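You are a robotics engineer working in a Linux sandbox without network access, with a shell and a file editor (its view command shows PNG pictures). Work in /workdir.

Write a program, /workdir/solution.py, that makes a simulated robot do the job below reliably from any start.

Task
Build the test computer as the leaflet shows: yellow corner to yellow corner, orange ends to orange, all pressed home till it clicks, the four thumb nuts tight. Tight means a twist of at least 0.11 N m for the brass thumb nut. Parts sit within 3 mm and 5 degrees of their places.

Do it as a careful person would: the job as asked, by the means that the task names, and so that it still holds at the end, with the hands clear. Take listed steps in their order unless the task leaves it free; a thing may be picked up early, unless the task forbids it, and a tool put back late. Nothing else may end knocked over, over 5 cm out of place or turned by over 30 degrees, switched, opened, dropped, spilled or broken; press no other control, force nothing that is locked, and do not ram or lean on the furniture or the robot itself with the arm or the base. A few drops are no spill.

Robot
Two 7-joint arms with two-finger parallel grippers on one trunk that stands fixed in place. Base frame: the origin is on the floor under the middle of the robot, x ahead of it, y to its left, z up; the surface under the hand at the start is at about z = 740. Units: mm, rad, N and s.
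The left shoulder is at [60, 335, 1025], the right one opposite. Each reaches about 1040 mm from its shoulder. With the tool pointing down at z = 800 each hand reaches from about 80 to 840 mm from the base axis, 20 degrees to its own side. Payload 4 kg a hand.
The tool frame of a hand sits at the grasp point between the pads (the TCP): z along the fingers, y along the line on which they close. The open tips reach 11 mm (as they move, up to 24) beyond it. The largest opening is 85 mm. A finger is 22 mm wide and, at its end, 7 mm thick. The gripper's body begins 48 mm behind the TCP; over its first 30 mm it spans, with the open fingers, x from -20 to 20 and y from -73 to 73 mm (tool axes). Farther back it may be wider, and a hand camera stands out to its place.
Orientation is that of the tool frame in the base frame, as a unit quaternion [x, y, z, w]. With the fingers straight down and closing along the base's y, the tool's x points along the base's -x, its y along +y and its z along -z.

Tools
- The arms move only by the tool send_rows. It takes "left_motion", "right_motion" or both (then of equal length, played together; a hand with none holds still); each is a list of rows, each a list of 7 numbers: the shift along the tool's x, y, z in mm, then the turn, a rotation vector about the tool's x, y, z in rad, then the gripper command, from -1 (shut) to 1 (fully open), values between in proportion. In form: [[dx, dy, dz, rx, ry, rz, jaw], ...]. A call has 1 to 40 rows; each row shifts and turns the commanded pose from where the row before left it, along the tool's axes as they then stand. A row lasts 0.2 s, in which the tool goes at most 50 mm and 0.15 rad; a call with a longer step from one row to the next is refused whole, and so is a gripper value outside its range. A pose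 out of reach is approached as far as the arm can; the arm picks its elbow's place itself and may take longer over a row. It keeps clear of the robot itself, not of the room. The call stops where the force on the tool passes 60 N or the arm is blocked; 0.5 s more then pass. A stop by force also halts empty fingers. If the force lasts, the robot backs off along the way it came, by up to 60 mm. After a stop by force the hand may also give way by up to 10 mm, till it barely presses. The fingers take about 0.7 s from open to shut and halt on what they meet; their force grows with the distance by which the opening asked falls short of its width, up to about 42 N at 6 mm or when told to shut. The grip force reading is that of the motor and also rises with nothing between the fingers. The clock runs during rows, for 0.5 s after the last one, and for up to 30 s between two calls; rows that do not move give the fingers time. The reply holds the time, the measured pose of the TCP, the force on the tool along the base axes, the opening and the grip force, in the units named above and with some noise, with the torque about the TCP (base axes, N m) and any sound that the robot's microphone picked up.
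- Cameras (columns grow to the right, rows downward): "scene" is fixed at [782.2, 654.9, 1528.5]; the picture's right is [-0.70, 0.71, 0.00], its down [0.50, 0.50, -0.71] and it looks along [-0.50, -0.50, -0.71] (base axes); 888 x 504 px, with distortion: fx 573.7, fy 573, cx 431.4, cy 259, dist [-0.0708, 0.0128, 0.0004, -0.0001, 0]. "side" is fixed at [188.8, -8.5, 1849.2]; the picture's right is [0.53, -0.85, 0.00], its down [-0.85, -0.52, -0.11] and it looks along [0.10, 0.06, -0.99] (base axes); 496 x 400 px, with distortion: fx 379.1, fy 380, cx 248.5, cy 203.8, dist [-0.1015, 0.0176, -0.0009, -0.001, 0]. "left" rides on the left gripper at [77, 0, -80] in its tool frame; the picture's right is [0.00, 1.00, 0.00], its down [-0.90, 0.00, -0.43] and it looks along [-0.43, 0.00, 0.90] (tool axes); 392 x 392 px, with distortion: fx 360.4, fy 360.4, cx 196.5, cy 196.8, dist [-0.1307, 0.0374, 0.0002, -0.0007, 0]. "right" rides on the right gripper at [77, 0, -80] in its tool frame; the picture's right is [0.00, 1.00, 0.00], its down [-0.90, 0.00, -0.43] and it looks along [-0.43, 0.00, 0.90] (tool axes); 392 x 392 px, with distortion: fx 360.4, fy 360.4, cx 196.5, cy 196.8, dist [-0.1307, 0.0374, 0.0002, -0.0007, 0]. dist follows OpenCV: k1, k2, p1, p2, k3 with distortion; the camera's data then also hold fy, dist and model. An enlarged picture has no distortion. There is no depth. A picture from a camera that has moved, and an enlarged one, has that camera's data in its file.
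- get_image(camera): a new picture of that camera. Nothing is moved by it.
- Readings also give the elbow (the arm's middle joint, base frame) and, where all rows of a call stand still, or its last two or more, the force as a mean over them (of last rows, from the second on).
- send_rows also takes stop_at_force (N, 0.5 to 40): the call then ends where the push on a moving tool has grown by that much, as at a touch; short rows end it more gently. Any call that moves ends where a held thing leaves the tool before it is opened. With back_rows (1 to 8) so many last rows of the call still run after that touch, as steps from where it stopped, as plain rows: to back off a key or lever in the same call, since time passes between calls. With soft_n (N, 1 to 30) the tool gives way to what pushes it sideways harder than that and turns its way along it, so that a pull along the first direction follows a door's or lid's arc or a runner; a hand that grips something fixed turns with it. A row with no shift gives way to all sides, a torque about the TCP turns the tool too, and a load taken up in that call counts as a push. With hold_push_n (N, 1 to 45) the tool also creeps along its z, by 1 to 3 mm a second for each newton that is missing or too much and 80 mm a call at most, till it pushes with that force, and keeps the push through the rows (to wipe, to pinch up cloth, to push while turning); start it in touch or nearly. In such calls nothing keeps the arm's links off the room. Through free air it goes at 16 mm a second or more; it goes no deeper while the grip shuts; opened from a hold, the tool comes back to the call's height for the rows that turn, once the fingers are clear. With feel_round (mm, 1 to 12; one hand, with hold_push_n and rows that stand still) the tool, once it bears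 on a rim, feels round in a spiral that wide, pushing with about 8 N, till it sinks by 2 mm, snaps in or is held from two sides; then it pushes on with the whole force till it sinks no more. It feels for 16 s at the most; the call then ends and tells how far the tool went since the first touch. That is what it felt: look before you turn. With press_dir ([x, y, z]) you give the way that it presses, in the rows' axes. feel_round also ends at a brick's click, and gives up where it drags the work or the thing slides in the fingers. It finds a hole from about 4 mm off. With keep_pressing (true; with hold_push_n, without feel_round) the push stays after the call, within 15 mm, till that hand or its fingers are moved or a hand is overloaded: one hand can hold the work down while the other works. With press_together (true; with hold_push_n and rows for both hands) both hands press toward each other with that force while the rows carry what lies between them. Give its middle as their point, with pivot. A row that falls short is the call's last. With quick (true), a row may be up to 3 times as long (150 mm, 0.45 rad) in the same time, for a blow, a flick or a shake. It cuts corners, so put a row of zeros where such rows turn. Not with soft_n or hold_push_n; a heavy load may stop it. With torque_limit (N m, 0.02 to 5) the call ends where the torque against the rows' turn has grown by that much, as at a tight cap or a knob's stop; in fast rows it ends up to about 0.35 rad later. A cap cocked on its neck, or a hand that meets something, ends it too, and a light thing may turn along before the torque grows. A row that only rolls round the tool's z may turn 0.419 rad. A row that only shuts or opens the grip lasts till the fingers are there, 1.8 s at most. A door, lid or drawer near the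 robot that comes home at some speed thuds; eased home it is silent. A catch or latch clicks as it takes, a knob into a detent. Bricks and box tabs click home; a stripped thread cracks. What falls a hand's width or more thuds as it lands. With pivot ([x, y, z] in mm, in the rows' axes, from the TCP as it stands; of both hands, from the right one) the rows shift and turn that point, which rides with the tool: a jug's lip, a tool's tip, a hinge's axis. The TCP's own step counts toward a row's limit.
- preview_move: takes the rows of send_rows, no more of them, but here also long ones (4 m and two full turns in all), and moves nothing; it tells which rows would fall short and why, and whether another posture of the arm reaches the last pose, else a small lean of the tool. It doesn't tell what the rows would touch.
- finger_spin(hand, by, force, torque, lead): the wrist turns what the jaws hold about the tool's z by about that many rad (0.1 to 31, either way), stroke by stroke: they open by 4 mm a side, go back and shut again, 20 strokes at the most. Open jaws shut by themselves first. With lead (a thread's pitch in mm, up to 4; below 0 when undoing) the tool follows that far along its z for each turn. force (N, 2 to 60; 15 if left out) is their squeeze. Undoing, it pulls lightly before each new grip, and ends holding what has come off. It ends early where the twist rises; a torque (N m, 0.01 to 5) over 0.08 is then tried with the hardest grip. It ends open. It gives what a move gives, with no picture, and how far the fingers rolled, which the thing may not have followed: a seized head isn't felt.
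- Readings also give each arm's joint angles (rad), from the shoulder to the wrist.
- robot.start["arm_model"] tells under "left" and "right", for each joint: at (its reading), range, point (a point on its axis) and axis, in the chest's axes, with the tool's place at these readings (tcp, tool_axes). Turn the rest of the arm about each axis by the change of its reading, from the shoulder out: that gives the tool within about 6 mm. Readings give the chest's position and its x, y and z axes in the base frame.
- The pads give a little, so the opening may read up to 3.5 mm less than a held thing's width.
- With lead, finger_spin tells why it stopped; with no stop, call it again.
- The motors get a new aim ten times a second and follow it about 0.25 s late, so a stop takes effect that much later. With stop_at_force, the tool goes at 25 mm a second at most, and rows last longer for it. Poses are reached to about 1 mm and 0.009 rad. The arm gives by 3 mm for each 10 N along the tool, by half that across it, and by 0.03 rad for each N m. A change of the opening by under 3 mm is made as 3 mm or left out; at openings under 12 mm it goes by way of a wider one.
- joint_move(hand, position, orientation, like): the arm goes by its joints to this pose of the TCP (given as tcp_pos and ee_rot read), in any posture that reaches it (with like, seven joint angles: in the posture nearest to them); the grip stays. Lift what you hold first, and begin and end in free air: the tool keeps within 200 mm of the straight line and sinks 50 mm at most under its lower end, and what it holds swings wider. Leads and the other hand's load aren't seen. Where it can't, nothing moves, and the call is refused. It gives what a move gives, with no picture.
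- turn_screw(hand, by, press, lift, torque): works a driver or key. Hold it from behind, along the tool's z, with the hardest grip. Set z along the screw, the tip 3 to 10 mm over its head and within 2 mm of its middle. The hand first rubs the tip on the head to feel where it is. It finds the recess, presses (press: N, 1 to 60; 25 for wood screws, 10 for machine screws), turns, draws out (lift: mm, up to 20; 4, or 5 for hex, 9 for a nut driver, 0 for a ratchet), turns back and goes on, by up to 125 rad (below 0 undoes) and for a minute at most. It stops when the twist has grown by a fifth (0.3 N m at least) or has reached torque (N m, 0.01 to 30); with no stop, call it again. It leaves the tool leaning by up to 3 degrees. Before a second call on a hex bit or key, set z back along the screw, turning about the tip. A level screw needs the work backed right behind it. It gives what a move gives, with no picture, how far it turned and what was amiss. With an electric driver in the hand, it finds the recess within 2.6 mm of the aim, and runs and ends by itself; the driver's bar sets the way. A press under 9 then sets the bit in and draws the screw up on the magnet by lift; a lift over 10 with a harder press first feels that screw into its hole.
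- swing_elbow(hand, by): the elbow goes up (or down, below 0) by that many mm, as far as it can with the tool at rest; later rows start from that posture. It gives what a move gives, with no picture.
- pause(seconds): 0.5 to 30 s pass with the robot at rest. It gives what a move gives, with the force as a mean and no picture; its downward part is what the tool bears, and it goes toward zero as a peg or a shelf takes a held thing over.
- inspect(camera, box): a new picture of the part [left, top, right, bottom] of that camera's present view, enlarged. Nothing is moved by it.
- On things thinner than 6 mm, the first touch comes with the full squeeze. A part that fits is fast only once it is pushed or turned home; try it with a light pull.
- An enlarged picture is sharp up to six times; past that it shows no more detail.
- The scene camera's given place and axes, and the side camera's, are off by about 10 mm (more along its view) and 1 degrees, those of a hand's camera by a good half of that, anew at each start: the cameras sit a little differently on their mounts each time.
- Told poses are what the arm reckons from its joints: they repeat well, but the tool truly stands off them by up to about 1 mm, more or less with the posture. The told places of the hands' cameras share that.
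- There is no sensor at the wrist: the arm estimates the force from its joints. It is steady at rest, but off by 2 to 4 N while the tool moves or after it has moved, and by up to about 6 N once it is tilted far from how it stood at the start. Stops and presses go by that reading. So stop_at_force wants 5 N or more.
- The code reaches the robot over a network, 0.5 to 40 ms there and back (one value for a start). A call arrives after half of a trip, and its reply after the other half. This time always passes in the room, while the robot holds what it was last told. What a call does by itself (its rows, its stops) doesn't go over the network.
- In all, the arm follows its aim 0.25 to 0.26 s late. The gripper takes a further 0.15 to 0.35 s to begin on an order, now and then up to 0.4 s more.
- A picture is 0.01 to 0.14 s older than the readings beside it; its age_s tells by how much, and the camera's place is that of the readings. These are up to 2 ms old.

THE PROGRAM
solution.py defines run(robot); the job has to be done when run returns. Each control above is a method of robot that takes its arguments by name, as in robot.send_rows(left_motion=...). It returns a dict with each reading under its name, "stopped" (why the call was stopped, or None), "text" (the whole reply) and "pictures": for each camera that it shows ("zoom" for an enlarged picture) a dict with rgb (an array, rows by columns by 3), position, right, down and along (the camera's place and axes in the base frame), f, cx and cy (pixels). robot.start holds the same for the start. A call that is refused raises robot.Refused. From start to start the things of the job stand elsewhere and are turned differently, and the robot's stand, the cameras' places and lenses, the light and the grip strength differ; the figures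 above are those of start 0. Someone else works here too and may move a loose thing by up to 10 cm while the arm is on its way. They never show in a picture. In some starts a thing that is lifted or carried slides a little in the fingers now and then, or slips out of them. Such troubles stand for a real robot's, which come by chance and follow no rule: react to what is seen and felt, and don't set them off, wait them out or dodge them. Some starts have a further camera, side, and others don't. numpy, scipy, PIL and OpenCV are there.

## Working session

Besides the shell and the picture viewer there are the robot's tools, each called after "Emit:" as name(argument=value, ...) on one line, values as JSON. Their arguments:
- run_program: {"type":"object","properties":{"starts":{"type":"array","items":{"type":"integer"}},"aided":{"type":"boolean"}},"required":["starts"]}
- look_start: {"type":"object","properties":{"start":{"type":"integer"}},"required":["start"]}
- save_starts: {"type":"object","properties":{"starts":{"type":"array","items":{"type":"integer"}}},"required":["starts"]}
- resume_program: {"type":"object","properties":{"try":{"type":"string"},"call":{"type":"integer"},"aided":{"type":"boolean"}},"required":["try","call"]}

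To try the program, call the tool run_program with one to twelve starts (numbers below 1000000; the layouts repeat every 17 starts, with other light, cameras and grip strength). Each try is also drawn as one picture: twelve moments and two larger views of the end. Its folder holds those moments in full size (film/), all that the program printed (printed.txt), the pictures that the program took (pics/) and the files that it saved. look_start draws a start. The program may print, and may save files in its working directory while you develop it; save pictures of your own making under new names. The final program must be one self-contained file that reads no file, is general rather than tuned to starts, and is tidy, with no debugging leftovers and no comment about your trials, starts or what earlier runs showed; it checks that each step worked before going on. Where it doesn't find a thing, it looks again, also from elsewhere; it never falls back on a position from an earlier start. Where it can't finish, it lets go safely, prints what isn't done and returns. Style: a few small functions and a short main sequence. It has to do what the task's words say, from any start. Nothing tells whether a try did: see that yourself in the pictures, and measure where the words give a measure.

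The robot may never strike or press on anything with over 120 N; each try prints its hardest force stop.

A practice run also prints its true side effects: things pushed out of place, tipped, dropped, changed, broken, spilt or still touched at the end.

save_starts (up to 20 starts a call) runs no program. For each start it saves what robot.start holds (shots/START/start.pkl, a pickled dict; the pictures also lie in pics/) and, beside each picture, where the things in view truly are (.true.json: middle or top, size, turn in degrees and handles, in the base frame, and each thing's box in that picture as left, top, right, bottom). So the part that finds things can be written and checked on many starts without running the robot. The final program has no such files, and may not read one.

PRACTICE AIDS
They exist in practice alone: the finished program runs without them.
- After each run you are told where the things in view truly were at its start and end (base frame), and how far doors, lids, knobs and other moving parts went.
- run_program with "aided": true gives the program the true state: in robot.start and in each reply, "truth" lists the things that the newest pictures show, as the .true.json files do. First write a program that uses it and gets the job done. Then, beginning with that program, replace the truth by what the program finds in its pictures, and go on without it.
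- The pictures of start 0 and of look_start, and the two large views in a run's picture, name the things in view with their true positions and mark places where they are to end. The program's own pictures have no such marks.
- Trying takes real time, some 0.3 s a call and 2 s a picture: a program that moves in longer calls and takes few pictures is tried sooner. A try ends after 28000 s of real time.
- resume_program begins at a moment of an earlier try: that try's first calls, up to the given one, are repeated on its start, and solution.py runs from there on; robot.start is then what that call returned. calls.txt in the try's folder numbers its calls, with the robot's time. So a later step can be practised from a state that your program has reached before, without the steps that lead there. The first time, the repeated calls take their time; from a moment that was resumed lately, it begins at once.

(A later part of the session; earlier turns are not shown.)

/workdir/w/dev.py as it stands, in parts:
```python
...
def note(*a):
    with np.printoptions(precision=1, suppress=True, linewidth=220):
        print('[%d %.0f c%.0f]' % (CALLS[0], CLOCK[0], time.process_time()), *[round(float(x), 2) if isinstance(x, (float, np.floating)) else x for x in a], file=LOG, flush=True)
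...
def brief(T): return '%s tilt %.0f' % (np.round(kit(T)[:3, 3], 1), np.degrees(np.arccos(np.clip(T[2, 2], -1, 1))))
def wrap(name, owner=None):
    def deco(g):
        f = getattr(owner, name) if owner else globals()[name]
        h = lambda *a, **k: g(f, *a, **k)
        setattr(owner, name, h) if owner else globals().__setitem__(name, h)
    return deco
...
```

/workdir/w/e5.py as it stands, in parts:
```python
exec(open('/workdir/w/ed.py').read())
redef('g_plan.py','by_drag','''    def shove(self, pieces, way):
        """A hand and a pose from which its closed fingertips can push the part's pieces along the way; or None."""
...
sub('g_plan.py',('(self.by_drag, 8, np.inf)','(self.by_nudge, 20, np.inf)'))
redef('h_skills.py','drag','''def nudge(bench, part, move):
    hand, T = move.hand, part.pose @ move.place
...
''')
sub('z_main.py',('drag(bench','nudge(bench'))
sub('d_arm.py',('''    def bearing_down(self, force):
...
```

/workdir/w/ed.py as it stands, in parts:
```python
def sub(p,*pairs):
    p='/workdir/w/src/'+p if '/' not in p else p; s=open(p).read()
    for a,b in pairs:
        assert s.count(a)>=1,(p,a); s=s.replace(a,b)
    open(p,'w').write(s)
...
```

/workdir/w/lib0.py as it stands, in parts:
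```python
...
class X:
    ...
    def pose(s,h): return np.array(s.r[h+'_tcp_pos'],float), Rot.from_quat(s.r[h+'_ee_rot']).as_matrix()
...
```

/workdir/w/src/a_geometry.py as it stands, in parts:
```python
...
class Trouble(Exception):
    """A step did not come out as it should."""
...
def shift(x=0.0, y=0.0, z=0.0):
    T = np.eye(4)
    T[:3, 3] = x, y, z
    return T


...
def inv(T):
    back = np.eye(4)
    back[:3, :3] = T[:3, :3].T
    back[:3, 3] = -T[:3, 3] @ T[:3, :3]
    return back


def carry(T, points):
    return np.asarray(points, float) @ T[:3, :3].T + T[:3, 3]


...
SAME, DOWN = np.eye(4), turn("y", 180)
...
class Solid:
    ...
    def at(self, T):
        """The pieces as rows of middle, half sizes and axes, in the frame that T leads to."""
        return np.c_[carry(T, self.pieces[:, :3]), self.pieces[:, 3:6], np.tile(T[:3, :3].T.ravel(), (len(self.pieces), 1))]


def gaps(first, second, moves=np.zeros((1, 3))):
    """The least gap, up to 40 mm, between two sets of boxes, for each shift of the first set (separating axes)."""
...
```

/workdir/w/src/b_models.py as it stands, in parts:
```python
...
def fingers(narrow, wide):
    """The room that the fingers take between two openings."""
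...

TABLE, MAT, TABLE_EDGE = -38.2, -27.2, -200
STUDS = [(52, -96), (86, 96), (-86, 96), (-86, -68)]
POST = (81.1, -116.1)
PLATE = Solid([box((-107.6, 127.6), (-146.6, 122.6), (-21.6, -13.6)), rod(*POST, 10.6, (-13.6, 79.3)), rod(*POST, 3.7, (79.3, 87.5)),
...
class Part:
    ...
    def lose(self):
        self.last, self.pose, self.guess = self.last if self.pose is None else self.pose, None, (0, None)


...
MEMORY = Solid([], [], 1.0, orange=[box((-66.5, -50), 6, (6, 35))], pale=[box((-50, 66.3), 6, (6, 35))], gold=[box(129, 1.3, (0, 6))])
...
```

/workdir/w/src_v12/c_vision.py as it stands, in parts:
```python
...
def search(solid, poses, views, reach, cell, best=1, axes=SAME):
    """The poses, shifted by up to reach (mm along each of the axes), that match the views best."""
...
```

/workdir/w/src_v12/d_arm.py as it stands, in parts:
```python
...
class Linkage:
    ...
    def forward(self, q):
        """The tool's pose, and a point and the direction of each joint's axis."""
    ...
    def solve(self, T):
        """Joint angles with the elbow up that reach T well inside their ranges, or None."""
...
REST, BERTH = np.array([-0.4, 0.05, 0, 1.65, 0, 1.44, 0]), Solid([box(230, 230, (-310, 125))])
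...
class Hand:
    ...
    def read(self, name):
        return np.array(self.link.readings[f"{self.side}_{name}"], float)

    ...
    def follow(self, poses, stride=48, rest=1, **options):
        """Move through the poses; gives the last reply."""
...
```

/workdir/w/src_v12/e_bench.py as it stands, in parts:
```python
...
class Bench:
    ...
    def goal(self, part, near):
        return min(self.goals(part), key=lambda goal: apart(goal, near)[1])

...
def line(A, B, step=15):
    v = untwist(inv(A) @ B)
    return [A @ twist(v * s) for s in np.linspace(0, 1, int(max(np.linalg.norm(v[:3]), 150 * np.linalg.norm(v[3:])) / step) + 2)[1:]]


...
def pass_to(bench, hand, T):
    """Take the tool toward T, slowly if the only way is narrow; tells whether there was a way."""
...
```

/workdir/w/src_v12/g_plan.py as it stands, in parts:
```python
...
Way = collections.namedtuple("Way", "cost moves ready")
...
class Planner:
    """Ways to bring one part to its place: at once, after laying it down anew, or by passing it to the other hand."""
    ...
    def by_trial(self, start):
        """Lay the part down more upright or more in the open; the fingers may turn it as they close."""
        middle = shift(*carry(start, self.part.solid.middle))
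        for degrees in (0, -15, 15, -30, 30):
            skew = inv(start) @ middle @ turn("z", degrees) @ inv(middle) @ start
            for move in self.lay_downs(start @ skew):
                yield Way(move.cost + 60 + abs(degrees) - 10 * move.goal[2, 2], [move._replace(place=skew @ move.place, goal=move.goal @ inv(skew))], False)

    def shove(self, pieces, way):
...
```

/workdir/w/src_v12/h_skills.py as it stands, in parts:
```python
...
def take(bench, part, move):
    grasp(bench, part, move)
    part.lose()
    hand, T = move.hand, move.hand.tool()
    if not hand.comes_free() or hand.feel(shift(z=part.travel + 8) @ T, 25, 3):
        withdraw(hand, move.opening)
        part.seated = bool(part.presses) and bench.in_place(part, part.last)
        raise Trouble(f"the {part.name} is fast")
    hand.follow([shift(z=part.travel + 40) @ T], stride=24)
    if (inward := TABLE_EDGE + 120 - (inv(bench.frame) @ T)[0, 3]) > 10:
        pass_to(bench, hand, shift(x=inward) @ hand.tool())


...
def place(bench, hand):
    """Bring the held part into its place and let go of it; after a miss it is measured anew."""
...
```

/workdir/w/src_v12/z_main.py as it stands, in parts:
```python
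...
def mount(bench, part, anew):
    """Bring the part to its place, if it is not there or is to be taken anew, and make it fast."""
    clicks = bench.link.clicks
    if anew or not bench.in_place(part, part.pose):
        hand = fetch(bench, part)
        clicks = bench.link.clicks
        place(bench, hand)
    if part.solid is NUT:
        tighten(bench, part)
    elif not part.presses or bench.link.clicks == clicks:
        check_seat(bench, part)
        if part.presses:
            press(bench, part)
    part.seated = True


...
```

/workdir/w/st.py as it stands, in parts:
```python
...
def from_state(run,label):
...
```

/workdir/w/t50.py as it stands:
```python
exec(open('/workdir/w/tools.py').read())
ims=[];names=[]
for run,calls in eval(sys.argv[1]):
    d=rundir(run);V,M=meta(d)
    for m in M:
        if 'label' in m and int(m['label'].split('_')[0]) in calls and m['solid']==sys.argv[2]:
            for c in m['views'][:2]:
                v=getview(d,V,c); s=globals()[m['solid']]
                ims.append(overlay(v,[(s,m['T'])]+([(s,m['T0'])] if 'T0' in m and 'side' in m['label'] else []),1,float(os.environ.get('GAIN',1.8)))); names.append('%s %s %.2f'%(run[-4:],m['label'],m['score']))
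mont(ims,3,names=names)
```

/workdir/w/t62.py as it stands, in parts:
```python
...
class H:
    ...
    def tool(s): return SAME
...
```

View /workdir/w/a.png

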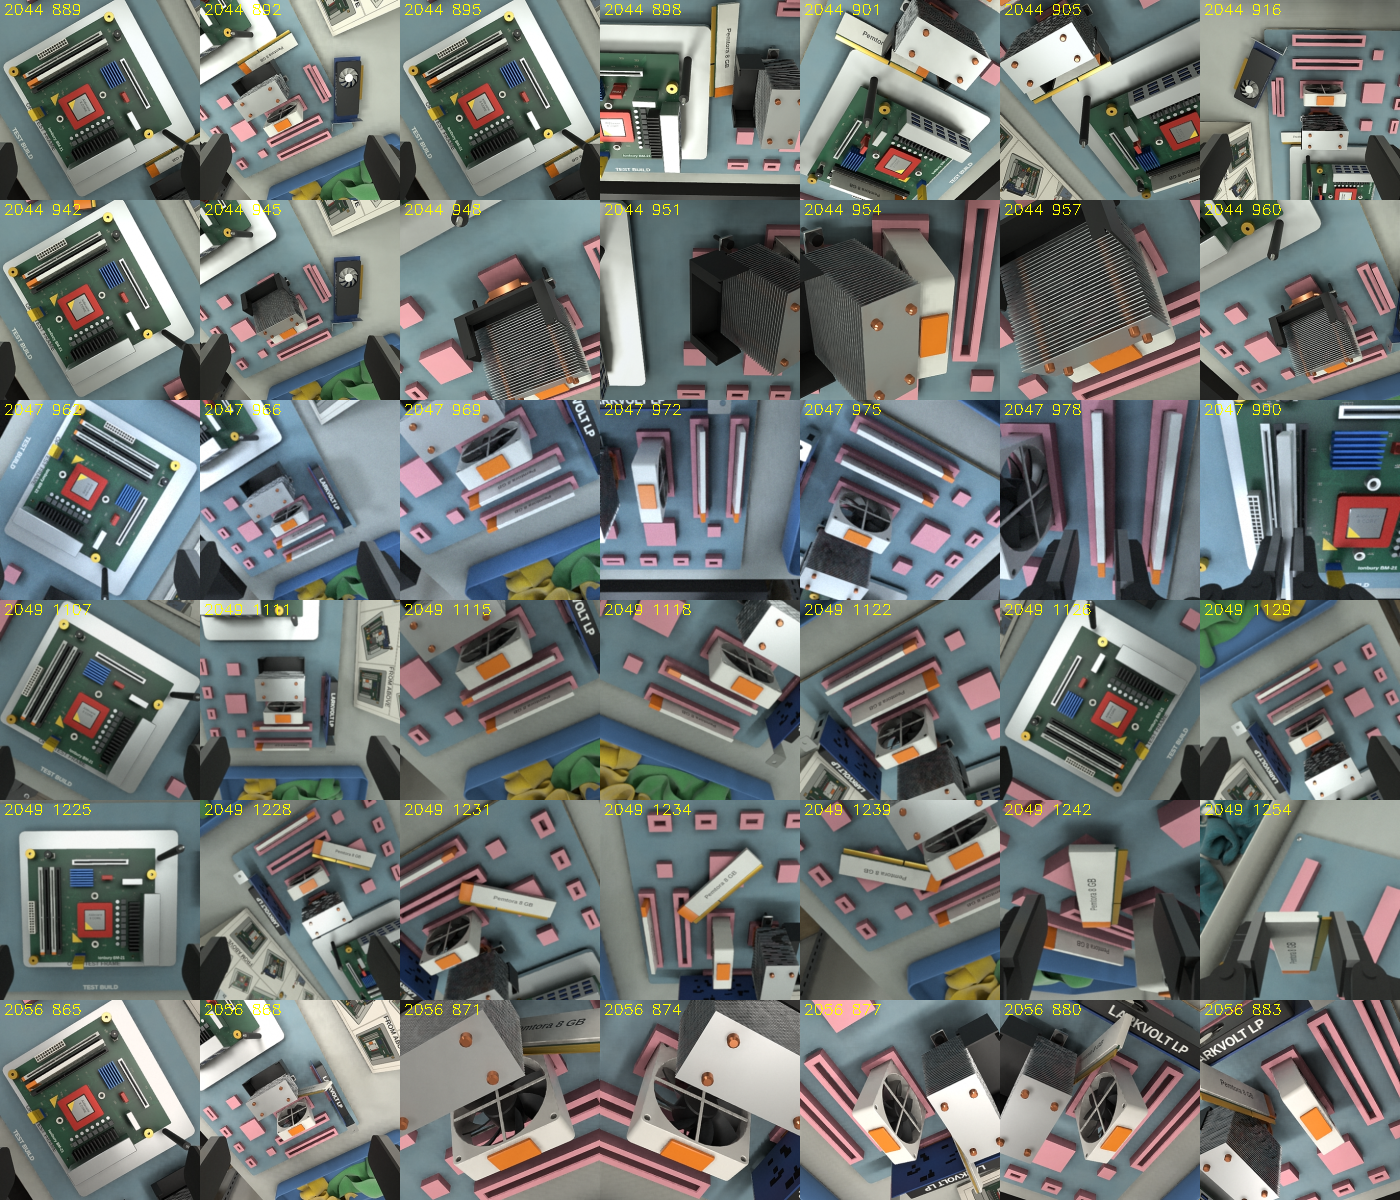

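```bash
cd /workdir; for d in runs/03[89]_*; do python3 - $d <<'E'
import sys,re
d=sys.argv[1]
log=open(d+'/log.txt').read().split('\n'); raw={int(m[1]):l for l in open(d+'/raw.txt') if (m:=re.match(r'\[(\d+) ',l))}
plan=None
for l in log:
    if ' plan memory' in l: plan=l
    if ('missed the memory' in l or 'grasped memory' in l) and plan and ' w 35 ' in plan.split('slant at goal')[0]:
        c=int(l[1:].split()[0]); out=[]
        for k in range(c-7,c+1):
            if k in raw:
                m=re.search(r'(\[[-\d., ]*\]) F (\[[^]]*\]).*? w (\S+)',raw[k]); out.append('%s%.1f/w%s'%('*' if 'stopped' in raw[k] else '',eval(m[1])[2],m[3]))
        p=re.search(r'module (\[.*?\] tilt \d+) \w+ (slant \d+).*?(open \d+)',plan)
        print(d[-4:],c,'MISS' if 'missed' in l else 'ok  ',p[1],p[2],p[3],' '.join(out[-7:]))
E
done
```

```text
3060 563 ok   [10.5 40.7 10.6] tilt 91 slant 1 open 44 860.3/w44.4 845.4/w44.4 845.4/w44.4 846.3/w44.4 809.6/w44.4 809.5/w44.4 809.8/w35.5
3060 600 ok   [-23.6   7.7  10.9] tilt 90 slant 19 open 49 857.8/w49.2 844.0/w49.2 844.3/w49.2 844.3/w49.2 810.9/w49.2 811.1/w49.2 811.2/w35.5
3060 623 ok   [-23.6   7.7  10.9] tilt 90 slant 19 open 49 917.4/w19.7 911.9/w19.7 911.3/w19.7 911.3/w19.7 892.5/w19.7 893.8/w19.7 893.7/w6.5
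3060 696 ok   [ 65.7 -32.   12.4] tilt 73 slant 18 open 44 861.2/w44.4 848.9/w44.4 848.1/w44.4 848.6/w44.4 813.7/w44.4 814.8/w44.4 815.0/w35.3
3060 720 ok   [ 65.7 -32.   12.4] tilt 73 slant 18 open 44 912.4/w15.1 907.8/w15.1 907.9/w15.1 906.5/w15.1 894.3/w15.1 894.3/w15.1 894.5/w6.0
3069 832 MISS [  29.2 -340.9  -20.4] tilt 68 slant 25 open 40 823.2/w39.6 790.5/w39.6 789.8/w39.6 790.9/w0.0 789.7/w40.0 801.9/w40.0 836.0/w40.0
3069 884 MISS [  29.2 -341.4  -19.1] tilt 70 slant 20 open 44 824.3/w44.4 790.4/w44.4 791.9/w44.4 791.7/w0.0 791.6/w44.0 803.2/w44.0 838.2/w44.0
3069 930 MISS [  29.  -341.1  -18.7] tilt 72 slant 18 open 44 823.2/w44.4 788.3/w44.4 789.9/w44.4 790.1/w0.0 789.5/w44.0 801.9/w44.0 836.8/w44.0
3069 1103 MISS [  29.1 -341.5  -19. ] tilt 70 slant 20 open 44 823.4/w44.4 791.0/w44.4 790.8/w44.4 791.8/w0.0 791.6/w44.0 803.2/w44.0 838.7/w44.0
3069 1241 MISS [  29.1 -341.   -19.9] tilt 69 slant 25 open 40 822.2/w40.4 789.8/w40.4 789.9/w40.4 790.8/w0.0 789.2/w40.0 801.9/w40.0 836.1/w40.0
3069 1296 MISS [  28.7 -341.3  -18.7] tilt 71 slant 20 open 44 824.3/w44.0 790.5/w44.0 791.6/w44.0 791.4/w0.0 791.5/w43.6 802.6/w43.6 838.3/w43.6
3080 362 ok   [  4.1 -21.2  13.1] tilt 91 slant 2 open 49 860.6/w48.8 847.6/w48.8 846.4/w48.8 847.7/w48.8 811.3/w48.8 811.3/w48.8 811.3/w35.2
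3080 389 ok   [  4.1 -21.2  13.1] tilt 91 slant 2 open 49 1043.6/w20.0 1033.6/w20.0 1033.7/w20.0 1034.9/w20.0 1009.3/w20.0 1009.0/w20.0 1009.1/w6.4
3080 557 MISS [  81.1 -342.7  -23.7] tilt 74 slant 16 open 40 814.3/w39.6 779.6/w39.6 781.3/w39.6 781.2/w29.9 780.9/w39.6 792.4/w39.6 828.7/w39.6
3082 311 ok   [146.5 -81.8 -13.7] tilt 89 slant 2 open 49 1065.5/w49.1 844.0/w49.1 830.7/w49.1 794.1/w49.1 795.0/w49.1 795.2/w35.6
3082 333 ok   [146.5 -81.8 -13.7] tilt 89 slant 2 open 49 908.5/w20.0 903.0/w20.0 904.2/w20.0 902.9/w20.0 890.1/w20.0 890.3/w20.0 890.1/w6.4
3082 426 ok   [-181.5    2.3  -26.9] tilt 90 slant 33 open 49 818.5/w49.1 806.9/w49.1 807.1/w49.1 807.2/w49.1 775.8/w49.1 776.9/w49.1 777.1/w35.2
3082 452 ok   [-181.5    2.3  -26.9] tilt 90 slant 33 open 49 1072.2/w20.0 1018.7/w20.0 918.2/w20.0 910.7/w20.0 891.8/w20.0 892.1/w20.0 891.7/w6.4
3082 529 ok   [ 93.9 -98.3   3.4] tilt 86 slant 4 open 49 860.8/w49.1 847.8/w49.1 847.8/w49.1 847.5/w49.1 810.7/w49.1 812.1/w49.1 812.3/w35.6
3082 552 ok   [ 93.9 -98.3   3.4] tilt 86 slant 4 open 49 945.9/w14.8 936.1/w14.8 935.6/w14.8 935.5/w14.8 908.3/w14.8 908.8/w14.8 908.6/w6.4
3082 610 ok   [-9.9 40.5  8.1] tilt 86 slant 4 open 44 854.7/w43.9 841.8/w43.9 842.1/w43.9 841.2/w43.9 806.4/w43.9 806.4/w43.9 806.2/w35.6
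3082 634 ok   [-9.9 40.5  8.1] tilt 86 slant 4 open 44 954.4/w15.6 943.2/w15.6 943.4/w15.6 942.9/w15.6 913.9/w15.6 914.3/w15.6 914.1/w6.0
3083 316 ok   [112.6 -87.1  -4. ] tilt 78 slant 12 open 49 863.5/w48.8 849.4/w48.8 849.8/w48.8 849.7/w48.8 813.5/w48.8 814.4/w48.8 814.5/w35.1
3083 343 ok   [112.6 -87.1  -4. ] tilt 78 slant 12 open 49 937.8/w19.9 928.4/w19.9 928.5/w19.9 928.0/w19.9 900.2/w19.9 900.5/w19.9 900.5/w5.9
3083 381 ok   [-30.1  40.7  11.4] tilt 93 slant 4 open 49 859.9/w49.1 847.6/w49.1 847.8/w49.1 846.4/w49.1 812.3/w49.1 811.5/w49.1 811.4/w35.5
3083 405 ok   [-30.1  40.7  11.4] tilt 93 slant 4 open 49 930.2/w20.3 921.9/w20.3 922.8/w20.3 922.4/w20.3 898.7/w20.3 899.7/w20.3 899.5/w6.2
3083 478 ok   [105.3 -78.8   0.6] tilt 88 slant 4 open 49 866.7/w49.1 852.9/w49.1 852.6/w49.1 852.8/w49.1 817.0/w49.1 816.8/w49.1 816.8/w35.1
3083 504 ok   [105.3 -78.8   0.6] tilt 88 slant 4 open 49 924.0/w14.8 916.7/w14.8 917.0/w14.8 916.5/w14.8 899.6/w14.8 899.4/w14.8 899.4/w5.9
3083 606 ok   [-162.5   36.6  -25.8] tilt 93 slant 26 open 49 825.0/w48.8 811.9/w48.8 811.4/w48.8 811.7/w48.8 779.2/w48.8 779.6/w48.8 779.6/w35.5
3083 631 ok   [-162.5   36.6  -25.8] tilt 93 slant 26 open 49 912.5/w19.5 909.4/w19.5 909.1/w19.5 908.4/w19.5 896.1/w19.5 896.4/w19.5 896.1/w6.2
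3084 372 MISS [ -60.3 -183.9  -25.3] tilt 90 slant 0 open 49 810.0/w49.2 778.0/w49.6 778.1/w50.0 780.9/w0.0 781.3/w49.2 781.3/w49.2 831.1/w49.2
3084 402 MISS [ -60.1 -184.8  -25.6] tilt 88 slant 2 open 49 810.4/w49.2 776.7/w49.6 776.7/w49.6 780.7/w0.0 780.7/w49.2 784.5/w49.2 831.1/w49.2
3084 433 MISS [ -59.8 -185.4  -25.2] tilt 88 slant 2 open 49 811.8/w49.2 776.5/w49.2 776.7/w49.2 780.7/w0.0 781.1/w48.8 785.7/w48.8 830.2/w48.8
3084 814 ok   [  75.6 -193.8  -25.1] tilt 90 slant 0 open 40 823.8/w40.4 810.8/w40.4 810.7/w40.4 811.0/w40.4 775.1/w40.4 775.0/w40.4 775.6/w35.2
3084 838 ok   [  75.6 -193.8  -25.1] tilt 90 slant 0 open 40 1036.0/w20.4 986.8/w20.4 933.2/w20.4 923.4/w20.4 898.2/w20.4 898.2/w20.4 898.7/w6.0
3084 904 ok   [-29.3  87.4   9.9] tilt 88 slant 2 open 49 860.5/w49.2 846.0/w49.2 846.5/w49.2 846.4/w49.2 809.7/w49.2 810.0/w49.2 810.1/w35.6
3084 926 ok   [-29.3  87.4   9.9] tilt 88 slant 2 open 49 930.2/w20.4 920.5/w20.4 921.8/w20.4 920.7/w20.4 896.0/w20.4 896.1/w20.4 896.3/w6.4
3087 359 MISS [  79.7 -273.3  -21.8] tilt 62 slant 29 open 44 818.1/w44.0 786.3/w44.0 786.0/w44.0 786.2/w0.0 785.3/w44.0 797.1/w44.0 830.2/w44.0
3087 387 MISS [  80.4 -271.2  -20.3] tilt 67 slant 23 open 49 820.1/w48.8 786.9/w48.8 786.8/w48.8 787.8/w0.0 786.7/w49.2 799.2/w49.2 833.6/w49.2
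3087 415 MISS [  80.  -268.6  -21.6] tilt 62 slant 28 open 49 819.0/w49.2 787.2/w49.2 786.9/w49.2 786.8/w0.0 786.8/w48.8 798.1/w48.8 830.7/w48.8
3087 447 MISS [  80.  -268.6  -21.8] tilt 62 slant 28 open 44 817.5/w44.4 787.9/w44.4 785.8/w44.4 786.6/w0.0 785.6/w44.0 798.1/w44.0 829.4/w44.0
3087 485 MISS [  79.7 -267.9  -21.4] tilt 63 slant 28 open 44 817.9/w44.0 785.9/w44.0 786.4/w44.0 786.7/w0.0 786.6/w44.4 797.3/w44.4 831.1/w44.4
3087 516 MISS [  79.9 -267.9  -20.3] tilt 67 slant 23 open 49 819.8/w49.2 786.4/w49.2 786.5/w49.2 790.3/w6.8 791.8/w48.8 795.6/w48.8 835.9/w48.8
3087 551 MISS [  75.2 -268.8  -17.9] tilt 84 slant 6 open 49 818.0/w49.2 781.3/w49.2 781.8/w49.2 783.7/w0.0 781.3/w48.8 796.0/w48.8 833.6/w48.8
3087 579 MISS [  77.  -264.   -16.7] tilt 87 slant 14 open 40 814.8/w40.4 782.0/w40.4 781.7/w40.8 784.6/w0.0 784.7/w40.0 789.7/w40.0 833.6/w40.0
3087 608 MISS [  76.3 -263.9  -16.7] tilt 87 slant 14 open 40 815.5/w40.4 782.1/w40.4 781.9/w40.8 784.9/w0.0 785.1/w40.0 788.9/w40.0 833.1/w40.0
3087 640 MISS [  76.2 -263.6  -16.9] tilt 85 slant 15 open 40 816.5/w40.4 781.4/w40.4 781.2/w40.4 784.6/w0.0 784.7/w40.0 792.2/w40.0 832.7/w40.0
3087 674 MISS [  74.9 -263.3  -16.8] tilt 85 slant 15 open 44 816.6/w44.4 781.5/w44.4 781.0/w44.0 784.6/w0.0 784.8/w44.0 791.6/w44.0 833.9/w44.0
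3087 703 MISS [  73.1 -263.1  -15.7] tilt 90 slant 24 open 40 813.7/w40.4 784.6/w40.4 784.4/w41.2 786.7/w0.0 786.8/w40.0 788.0/w40.0 833.1/w40.0
3087 732 MISS [  69.8 -264.3  -17.1] tilt 85 slant 15 open 40 814.4/w40.0 780.6/w40.4 780.5/w40.4 784.0/w0.0 784.3/w40.0 789.1/w40.0 832.8/w40.0
3087 761 MISS [  70.7 -263.5  -16.1] tilt 89 slant 14 open 44 814.2/w44.0 781.0/w44.0 780.8/w44.4 784.1/w0.0 784.0/w44.0 788.3/w44.0 832.4/w44.0
3088 328 ok   [  86.6 -121.3  -11.5] tilt 91 slant 1 open 49 838.6/w49.3 824.4/w49.3 824.4/w49.3 824.6/w49.3 787.7/w49.3 788.9/w49.3 788.8/w35.6
3088 357 ok   [  86.6 -121.3  -11.5] tilt 91 slant 1 open 49 1039.1/w20.4 1028.4/w20.4 1029.4/w20.4 1029.4/w20.4 1004.0/w20.4 1005.6/w20.4 1005.4/w6.4
3088 433 MISS [-9.4 46.7 10.8] tilt 91 slant 1 open 49 847.2/w49.3 810.1/w49.3 811.2/w49.3 813.1/w29.7 813.1/w49.3 823.7/w49.3 863.0/w49.3
3088 460 ok   [-8.4 43.7 10.8] tilt 91 slant 21 open 49 1053.5/w49.3 1053.5/w49.3 858.2/w49.3 845.2/w49.3 811.3/w49.3 811.5/w49.3 811.7/w35.3
3088 483 ok   [-8.4 43.7 10.8] tilt 91 slant 21 open 49 915.0/w19.9 910.1/w19.9 909.1/w19.9 909.1/w19.9 891.0/w19.9 891.1/w19.9 891.0/w5.9
3088 589 MISS [ 103.5 -183.2  -25.8] tilt 90 slant 0 open 49 810.7/w49.3 778.0/w49.6 777.6/w50.1 781.3/w0.0 780.6/w49.3 784.8/w49.3 831.1/w49.3
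3088 618 MISS [ 103.6 -183.8  -25.9] tilt 90 slant 0 open 49 811.2/w49.3 777.5/w49.3 777.3/w49.6 780.6/w0.0 780.5/w49.6 784.9/w49.6 830.3/w49.6
3088 730 ok   [ 120.7 -186.6  -26.1] tilt 89 slant 1 open 44 1028.9/w44.5 824.6/w44.5 811.3/w44.5 811.2/w44.5 773.6/w44.5 775.6/w44.5 775.8/w35.3
3088 1057 ok   [-133.5 -184.4  -25.2] tilt 92 slant 21 open 49 819.7/w49.3 805.8/w49.3 806.2/w49.3 806.2/w49.3 772.1/w49.3 772.4/w49.3 772.6/w35.6
3088 1085 ok   [-133.5 -184.4  -25.2] tilt 92 slant 21 open 49 945.4/w15.1 936.4/w15.1 937.6/w15.1 936.5/w15.1 910.1/w15.1 911.2/w15.1 910.3/w5.9
3088 1124 ok   [-13.2 -10.7   9.3] tilt 87 slant 3 open 49 1022.0/w49.3 859.6/w49.3 846.6/w49.3 845.9/w49.3 809.2/w49.3 810.0/w49.3 810.4/w35.3
3088 1151 ok   [-13.2 -10.7   9.3] tilt 87 slant 3 open 49 926.4/w14.8 918.2/w14.8 920.2/w14.8 918.5/w14.8 899.5/w14.8 900.4/w14.8 900.2/w5.9
```

```bash
cd /workdir; grep -n "^\[58[0-9] \|^\[579 " runs/039_start3088/raw.txt | cut -c1-230; sed -n 105,113p runs/039_start3088/log.txt | cut -c1-200; python3 w/t50.py "[('039_start3088',range(570,620)),('039_start3084',range(355,375))]" MEMORY
```

```text
443:[579 911.1] send_rows l 13  [548.7, -32.7, 824.5] F [0.9, 0.3, 1.0] M [0.04, 0.05, -0.2] w 49.3 0.1 q [0.656, 0.909, 0.038, 1.155, -0.033, 1.079, -0.894] left joints allow a turn about the tool's z of: [4.538, -2.618]
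444:[581 912.4] send_rows l 3  [549.2, -33.2, 811.0] F [0.1, -0.2, 2.9] M [-0.05, -0.03, -0.18] w 49.3 0.0 q [0.656, 0.929, 0.038, 1.164, -0.033, 1.052, -0.894] left joints allow a turn about the tool's z of: [4.538, -2.618]
445:[582 913.4] send_rows l 2  [550.7, -33.4, 811.2] F [0.1, -0.2, 1.5] M [-0.01, -0.05, -0.1] w 49.3 0.1 q [0.653, 0.93, 0.037, 1.157, -0.031, 1.054, -0.885] left joints allow a turn about the tool's z of: [4.538, -2.618]
446:[583 914.3] send_rows l 2  [548.7, -32.8, 810.7] F [1.0, -0.3, 1.5] M [0.01, 0.08, -0.03] w 49.3 0.1 q [0.653, 0.922, 0.035, 1.18, -0.033, 1.033, -0.885] left joints allow a turn about the tool's z of: [4.538, -2.618]
447:[584 917.2] send_rows l 12 {'stop_at_force': 9} [550.8, -33.2, 778.0] F [-0.8, 0.6, 6.3] M [-0.29, -0.07, 0.0] w 49.6 0.8 q [0.651, 0.972, 0.035, 1.187, -0.035, 0.979, -0.881] left joints allow a turn about the tool's z of: [4
448:[585 918.3] send_rows l 3 {'stop_at_force': 9} [550.7, -34.3, 777.6] F [0.0, 0.5, 9.5] M [-0.48, -0.09, -0.05] w 50.1 1.8 q [0.653, 0.969, 0.035, 1.197, -0.038, 0.963, -0.887] left joints allow a turn about the tool's z of: [4
449:[586 919.9] send_rows l 1  [551.2, -32.2, 781.3] F [-0.6, 3.0, 14.5] M [0.13, -0.01, -0.14] w 0.0 26.0 q [0.651, 0.969, 0.037, 1.182, -0.035, 0.991, -0.887] left joints allow a turn about the tool's z of: [4.538, -2.618]
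450:[587 921.8] send_rows l 1  [551.6, -32.6, 780.6] F [1.5, 0.1, 1.2] M [0.04, 0.15, -0.17] w 49.3 0.1 q [0.653, 0.974, 0.038, 1.173, -0.035, 0.998, -0.885] left joints allow a turn about the tool's z of: [4.538, -2.618]
451:[588 922.9] send_rows l 3  [549.3, -32.0, 784.8] F [0.8, -0.4, -0.3] M [0.05, 0.09, -0.15] w 49.3 0.1 q [0.654, 0.962, 0.038, 1.183, -0.035, 0.998, -0.887] left joints allow a turn about the tool's z of: [4.538, -2.618]
452:[589 924.5] send_rows l 5  [550.3, -31.9, 831.1] F [0.9, 1.2, 0.3] M [-0.25, 0.01, -0.21] w 49.3 0.1 q [0.651, 0.899, 0.038, 1.152, -0.035, 1.086, -0.885] left joints allow a turn about the tool's z of: [4.538, -2.618]
[552 837 c126]   recognise memory module None 897 [  60. -150.] 3 views 0.81 L 1 [ 103.6 -180.2  -29.1] tilt 61 mid [498.7 -47.8 758.3]
[552 837 c134]   plan memory module [ 103.6 -180.2  -29.1] tilt 61 DETOUR slant 20 DRAG right [ 148.6 -180.2  -29.1] tilt 61
[561 868 c134]     feel nudge 7 False short by [-0.  -0.7 -0.1] F [ 0.9 -1.7  2.3]
[562 872 c134]     feel nudge 12 False short by [-0.4 -0.6 -0.3] F [-0.2  0.4  2. ]
[566 879 c134]   watch
[577 894 c138]   recognise memory module None 0 [ 131. -168.] 3 views 0.85 L 1 [ 103.5 -183.2  -25.8] tilt 90 mid [499.  -48.5 753.1]
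[577 894 c147]   plan memory module [ 103.5 -183.2  -25.8] tilt 90 DETOUR slant 0 left cost 22.7 w 35 open 49/49 slant at goal 0
[580 911 c147]   refit grasp MEMORY moved [ 0.4  1.5 -0. ] [-0.2  0.8 -0.3] score 0.53
[589 924 c147]   TROUBLE grasp the fingers missed the memory module
```

View /workdir/w/a.png

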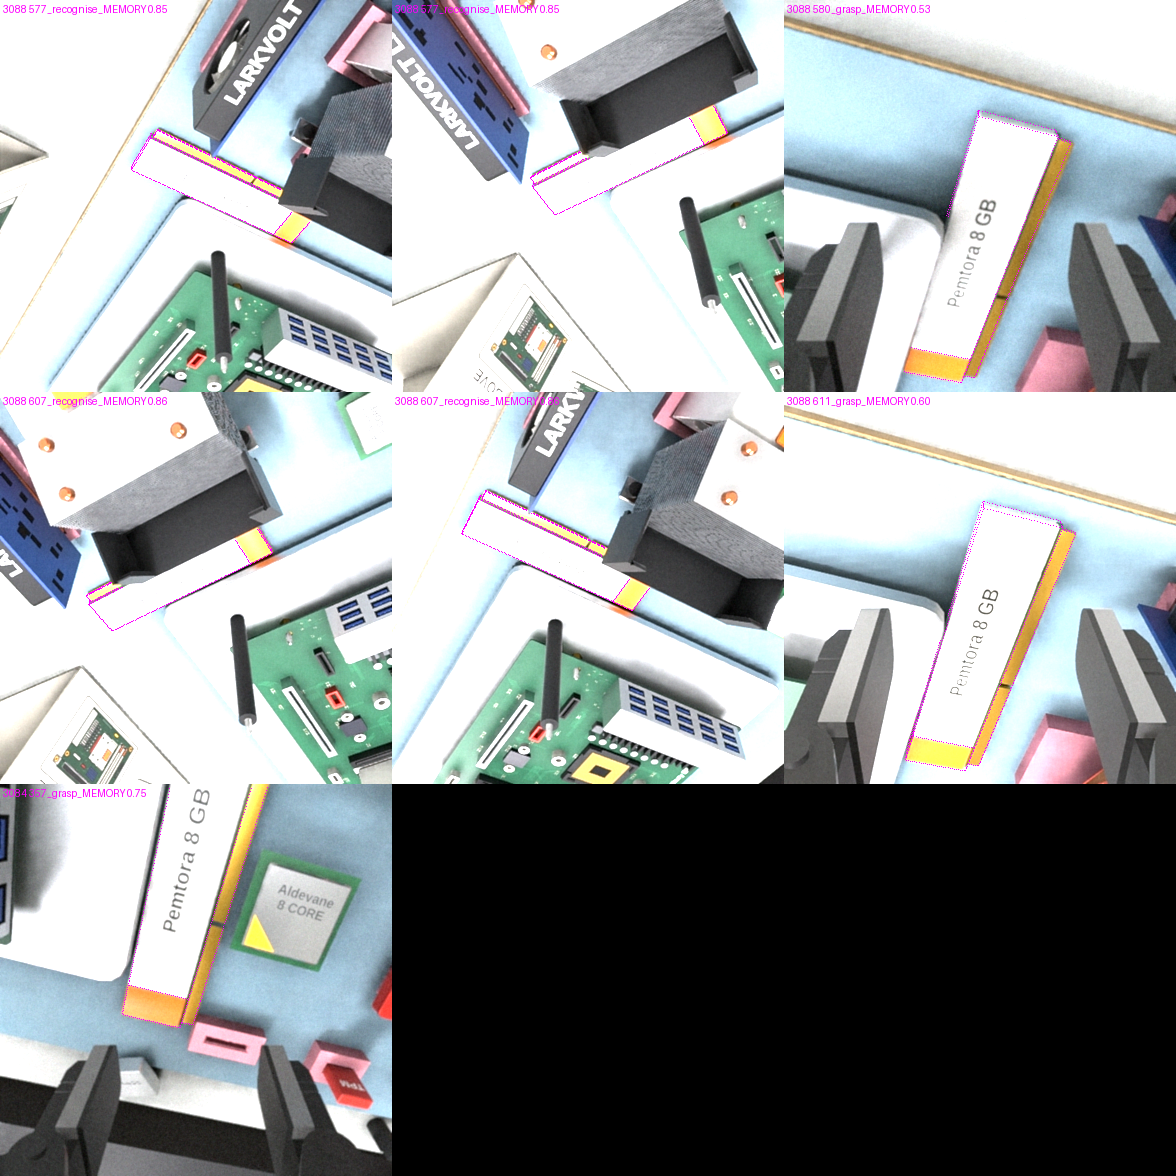

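```bash
cd /workdir; python3 - <<'E'
exec(open('/workdir/w/ed.py').read())
sub('g_plan.py',('''                yield Way(move.cost + 60 + abs(degrees) - 10 * move.goal[2, 2], [move._replace(place=skew @ move.place, goal=move.goal @ inv(skew))], False)
''','''                if not degrees or gaps(fingers(move.opening, move.opening).at(skew @ move.place), own)[0] > -1:
                    cost = move.cost + 60 + abs(degrees) - 10 * move.goal[2, 2]
                    yield Way(cost, [move._replace(place=skew @ move.place, goal=move.goal @ inv(skew))], False)
'''),('''        middle = shift(*carry(start, self.part.solid.middle))
        for degrees''','''        middle, own = shift(*carry(start, self.part.solid.middle)), self.part.solid.slim(SAME)
        for degrees'''))
E
grep -n "own\[" -B1 -A1 w/src/b_models.py
```

```text
77-        own = self.solid.at(SAME)
78:        own[:, 3:5] *= 1 - 0.3 * self.solid.pieces[:, 6:]
79-        fair = (contact > 5) & (gaps(gripper, own, moves @ self.pose[:3, :3].T) > 0.4)
```

```bash
cd /workdir; python3 - <<'E'
exec(open('/workdir/w/ed.py').read())
sub('g_plan.py',("self.part.solid.slim(SAME)","self.part.solid.at(SAME)"))
sub('b_models.py',("TABLE, MAT, TABLE_EDGE = -38.2, -27.2, -200\n","TABLE, MAT, TABLE_EDGE = -38.2, -27.2, -200\nLANE = -84  # the line along the mat that runs between the table's edge and the tall loose parts\n"))
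sub('h_skills.py',('''    if (inward := TABLE_EDGE + 120 - (inv(bench.frame) @ T)[0, 3]) > 10:
        pass_to(bench, hand, shift(x=inward) @ hand.tool())
''','''    if (inward := LANE - (inv(bench.frame) @ T)[0, 3]) > 6:
        pass_to(bench, hand, shift(x=inward) @ hand.tool())


def skirt(bench, hand):
    """Carry the held part low round the cooler and the fan, so that it is never over the narrow gaps beside them."""
    x, y, _ = (inv(bench.frame) @ hand.tool() @ hand.held)[:3, 3]
    for step in (shift(x=LANE - x), shift(y=-140 - y)) if y < -260 else ():
        pass_to(bench, hand, step @ hand.tool())
'''))
sub('z_main.py',('''        clicks = bench.link.clicks
        place(bench, hand)
''','''        if part.solid is MEMORY:
            skirt(bench, hand)
        clicks = bench.link.clicks
        place(bench, hand)
'''))
E
cat > w/drop4.py <<'E'
SKIP_TIGHT, ONLY = True, (0, 4, 5, 6, 7, 8, 9, 10, 11, 12)
@wrap('skirt')
def _(f, bench, hand):
    part = hand.part
    if not hasattr(part, 'budget'):
        part.budget = np.random.default_rng(START * 100 + bench.parts.index(part)).uniform(30, 470)
    f(bench, hand)
    note('  skirted', brief(hand.tool() @ hand.held))
@wrap('cross', Hand)
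def _(f, hand, poses, stride):
    part = hand.part
    if not part or getattr(part, 'budget', None) is None: return f(hand, poses, stride)
    fine = [P for A, B in zip([hand.tool()] + list(poses), poses) for P in line(A, B, 40)]
    run_ = np.cumsum(np.linalg.norm(np.diff([P[:2, 3] for P in [hand.tool()] + fine], axis=0), axis=1))
    if run_[-1] < part.budget:
        part.budget -= run_[-1]; return f(hand, poses, stride)
    k = max(int(np.searchsorted(run_, part.budget)), 1); part.budget = None
    f(hand, fine[:k], 48)
    part.last, hand.part, hand.opening = fine[min(k + 1, len(fine) - 1)] @ hand.held, None, min(hand.move.grip.width + 14, 85)
    hand.follow(fine[k:k + 2], rest=5)
    note('  DEV DROP', part.name, brief(part.last), k, 'of', len(fine))
    raise Trouble('dev drop')
E
cat > w/t70.py <<'E'
exec(open('/workdir/w/st.py').read())
exec(open('/workdir/w/src/z_main.py').read())
def setpose(b,h,T):
    R=b.link.readings; q=h.arm.solve(T)
    R[h.side+'_joint angles'],R[h.side+'_tcp_pos'],R[h.side+'_ee_rot']=q,T[:3,3],Rotation.from_matrix(T[:3,:3]).as_quat()
for d in sorted(glob.glob('/workdir/runs/03[567]_*'),key=lambda d:int(d.split('start')[-1])%17):
  run=d.split('/')[-1]
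  for k in (11,12):
    b=from_state(run,k)
    if b is None: continue
    part=b.parts[k]
    for h in b.hands: setpose(b,h,h.arm.forward(REST)[0]); b.link.readings[h.side+'_width']=85
    moves,ready=Planner(b,part).plan(); m=moves[0]; h=m.hand
    T=shift(z=46)@part.pose@m.place; setpose(b,h,T); b.link.readings[h.side+'_width']=6
    h.part,h.move,h.held=part,m,inv(m.place); part.lose(); out=[]
    def cross(poses,stride,h=h):
        out.append('%d:%s'%(stride,round(max((inv(b.frame)@P@h.held)[2,3] for P in poses)))); setpose(b,h,poses[-1])
    h.cross=cross
    skirt(b,h); at=(inv(b.frame)@h.tool()@h.held)[:3,3]
    pass_to(b,h,shift(z=24)@b.goal(part,m.goal)@m.place)
    print(int(run.split('start')[-1])%17,k,h.side,ready,out,at.round(),end=' | ' if k==11 else '\n')
E
python3 w/t70.py
```

```text
0 11 right True ['48:20', '48:122', '48:85'] [ -84. -140.   19.] | 0 12 right True ['48:20', '48:123', '48:87'] [ -84. -140.   19.]
0 11 right True ['48:20', '48:122', '48:85'] [ -84. -140.   19.] | 0 12 right True ['48:20', '48:123', '48:87'] [ -84. -140.   19.]
1 11 right True ['48:20', '48:80', '48:85'] [ -84. -140.   19.] | 1 12 right True ['48:20', '48:79', '48:86'] [ -84. -140.   19.]
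2 11 right True ['48:20', '48:80', '48:85'] [ -84. -140.   19.] | 2 12 right True ['48:20', '48:79', '48:86'] [ -83. -140.   19.]
2 11 right True ['48:20', '48:80', '48:85'] [ -84. -140.   19.] | 2 12 right True ['48:20', '48:80', '48:86'] [ -84. -140.   19.]
3 11 right True ['48:20', '48:123', '48:64'] [ -84. -140.   19.] | 3 12 right True ['48:20', '48:123', '48:65'] [ -84. -140.   19.]
4 11 right True ['48:20', '48:119', '48:64'] [ -84. -140.   19.] | 4 12 right True ['48:20', '48:119', '48:86'] [ -84. -140.   19.]
4 11 right True ['48:20', '48:119', '48:64'] [ -84. -140.   19.] | 4 12 right True ['48:20', '48:119', '48:86'] [ -84. -140.   19.]
5 11 right True ['48:20', '48:119', '48:64'] [ -84. -140.   19.] | 5 12 right True ['48:20', '48:119', '48:86'] [ -84. -140.   19.]
5 11 right True ['48:20', '48:119', '48:64'] [ -84. -140.   19.] | 5 12 right True ['48:20', '48:119', '48:86'] [ -84. -140.   19.]
6 11 right True ['48:20', '48:119', '48:64'] [ -84. -140.   19.] | 6 12 right True ['48:20', '48:119', '48:86'] [ -84. -140.   19.]
6 11 right True ['48:20', '48:119', '48:64'] [ -84. -140.   19.] | 6 12 right True ['48:20', '48:119', '48:86'] [ -84. -140.   19.]
6 11 right True ['48:20', '48:119', '48:64'] [ -84. -140.   19.] | 6 12 right True ['48:20', '48:119', '48:86'] [ -84. -140.   19.]
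7 11 right True ['48:20', '48:120', '48:86'] [ -85. -140.   19.] | 7 12 right True ['48:20', '48:120', '48:86'] [ -85. -140.   19.]
8 11 right True ['48:20', '48:120', '48:64'] [ -84. -140.   19.] | 8 12 right True ['48:20', '48:119', '48:87'] [ -84. -140.   19.]
9 11 right True ['48:19', '48:120', '48:80'] [ -84. -140.   19.] | 9 12 right True ['48:19', '48:121', '48:80'] [ -84. -140.   19.]
9 11 right True ['48:19', '48:100', '48:80'] [ -84. -140.   19.] | 9 12 right True ['48:19', '48:121', '48:80'] [ -84. -140.   19.]
10 11 right True ['48:20', '48:120', '48:64'] [ -84. -140.   19.] | 10 12 right True ['48:20', '48:120', '48:86'] [ -84. -140.   19.]
10 11 right True ['48:20', '48:120', '48:85'] [ -84. -140.   19.] | 10 12 right True ['48:20', '48:119', '48:86'] [ -84. -140.   19.]
11 11 right True ['48:20', '48:123', '48:64'] [ -84. -140.   19.] | 11 12 right True ['48:20', '48:123', '48:86'] [ -84. -140.   19.]
12 11 right True ['48:20', '48:101', '48:79'] [ -84. -140.   19.] | 12 12 right True ['48:20', '48:123', '48:79'] [ -84. -140.   19.]
12 11 right True ['48:19', '48:121', '48:79'] [ -84. -140.   19.] | 12 12 right True ['48:20', '48:123', '48:79'] [ -84. -140.   19.]
13 11 right True ['48:20', '48:120', '48:64'] [ -84. -140.   19.] | 13 12 right True ['48:20', '48:119', '48:86'] [ -84. -140.   19.]
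14 11 right True ['48:20', '48:120', '48:85'] [ -84. -140.   19.] | 14 12 right True ['48:20', '48:119', '48:86'] [ -83. -140.   19.]
15 11 right True ['48:20', '48:79', '48:64'] [ -84. -140.   19.] | 15 12 right True ['48:20', '48:79', '48:86'] [ -84. -140.   19.]
15 11 right True ['48:20', '48:79', '48:64'] [ -84. -140.   19.] | 15 12 right True ['48:20', '48:79', '48:86'] [ -84. -140.   19.]
16 11 right True ['48:20', '48:119', '48:64'] [ -84. -140.   19.] | 16 12 right True ['48:20', '48:119', '48:86'] [ -84. -140.   19.]
```

```bash
cd /workdir; python3 - <<'E'
exec(open('/workdir/w/ed.py').read())
sub('h_skills.py',("for step in (shift(x=LANE - x), shift(y=-140 - y)) if y < -260 else ():","for step in [shift(x=LANE - x)] + 3 * [shift(y=(-140 - y) / 3)] if y < -260 else ():"))
sub('b_models.py',("LANE = -84","LANE = -88"))
E
python3 w/t70.py | cut -c1-200 | sed 's/48://g;s/right True//g'
```

```text
0 11  ['20', '19', '19', '19', '85'] [ -88. -140.   19.] | 0 12  ['20', '19', '19', '19', '87'] [ -88. -140.   19.]
0 11  ['20', '19', '19', '19', '85'] [ -88. -140.   19.] | 0 12  ['20', '19', '19', '19', '87'] [ -88. -140.   19.]
1 11  ['20', '19', '19', '19', '85'] [ -88. -140.   19.] | 1 12  ['20', '19', '19', '19', '87'] [ -88. -140.   19.]
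2 11  ['20', '19', '19', '19', '64'] [ -88. -140.   19.] | 2 12  ['20', '19', '19', '19', '87'] [ -87. -140.   19.]
2 11  ['20', '19', '19', '19', '85'] [ -88. -140.   19.] | 2 12  ['20', '19', '19', '19', '86'] [ -88. -140.   19.]
3 11  ['20', '19', '19', '19', '64'] [ -88. -140.   19.] | 3 12  ['20', '19', '19', '19', '87'] [ -88. -140.   19.]
4 11  ['20', '19', '19', '19', '64'] [ -88. -140.   19.] | 4 12  ['20', '19', '19', '19', '87'] [ -88. -140.   19.]
4 11  ['20', '19', '19', '19', '64'] [ -88. -140.   19.] | 4 12  ['20', '19', '19', '19', '86'] [ -88. -140.   19.]
5 11  ['20', '19', '19', '19', '64'] [ -88. -140.   19.] | 5 12  ['20', '19', '19', '19', '86'] [ -88. -140.   19.]
5 11  ['20', '19', '19', '19', '64'] [ -88. -140.   19.] | 5 12  ['20', '19', '19', '19', '86'] [ -88. -140.   19.]
6 11  ['20', '19', '19', '19', '64'] [ -88. -140.   19.] | 6 12  ['20', '19', '19', '19', '87'] [ -88. -140.   19.]
6 11  ['20', '19', '19', '19', '64'] [ -88. -140.   19.] | 6 12  ['20', '19', '19', '19', '87'] [ -88. -140.   19.]
6 11  ['20', '19', '19', '19', '64'] [ -88. -140.   19.] | 6 12  ['20', '19', '19', '19', '87'] [ -88. -140.   19.]
7 11  ['20', '19', '19', '19', '86'] [ -89. -140.   19.] | 7 12  ['20', '19', '19', '19', '87'] [ -89. -140.   19.]
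8 11  ['20', '19', '19', '19', '86'] [ -88. -140.   19.] | 8 12  ['20', '19', '19', '19', '87'] [ -88. -140.   19.]
9 11  ['20', '19', '19', '19', '80'] [ -88. -140.   19.] | 9 12  ['20', '19', '19', '19', '81'] [ -88. -140.   19.]
9 11  ['20', '19', '19', '19', '80'] [ -88. -140.   19.] | 9 12  ['20', '19', '19', '19', '80'] [ -88. -140.   19.]
10 11  ['20', '19', '19', '19', '64'] [ -88. -140.   19.] | 10 12  ['20', '19', '19', '19', '86'] [ -88. -140.   19.]
10 11  ['20', '19', '19', '19', '86'] [ -88. -140.   19.] | 10 12  ['20', '19', '19', '19', '87'] [ -88. -140.   19.]
11 11  ['20', '19', '19', '19', '64'] [ -88. -140.   19.] | 11 12  ['20', '19', '19', '19', '87'] [ -88. -140.   19.]
12 11  ['20', '19', '19', '19', '79'] [ -88. -140.   19.] | 12 12  ['20', '19', '19', '19', '79'] [ -88. -140.   19.]
12 11  ['20', '19', '19', '19', '79'] [ -88. -140.   19.] | 12 12  ['20', '19', '19', '19', '79'] [ -88. -140.   19.]
13 11  ['20', '19', '19', '19', '64'] [ -88. -140.   19.] | 13 12  ['20', '19', '19', '19', '87'] [ -88. -140.   19.]
14 11  ['20', '19', '19', '19', '86'] [ -88. -140.   19.] | 14 12  ['20', '19', '19', '19', '87'] [ -87. -140.   19.]
15 11  ['20', '19', '19', '19', '64'] [ -88. -140.   19.] | 15 12  ['20', '19', '19', '19', '87'] [ -88. -140.   19.]
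15 11  ['20', '19', '19', '19', '64'] [ -88. -140.   19.] | 15 12  ['20', '19', '19', '19', '86'] [ -88. -140.   19.]
16 11  ['20', '19', '19', '19', '64'] [ -88. -140.   19.] | 16 12  ['20', '19', '19', '19', '86'] [ -88. -140.   19.]
```

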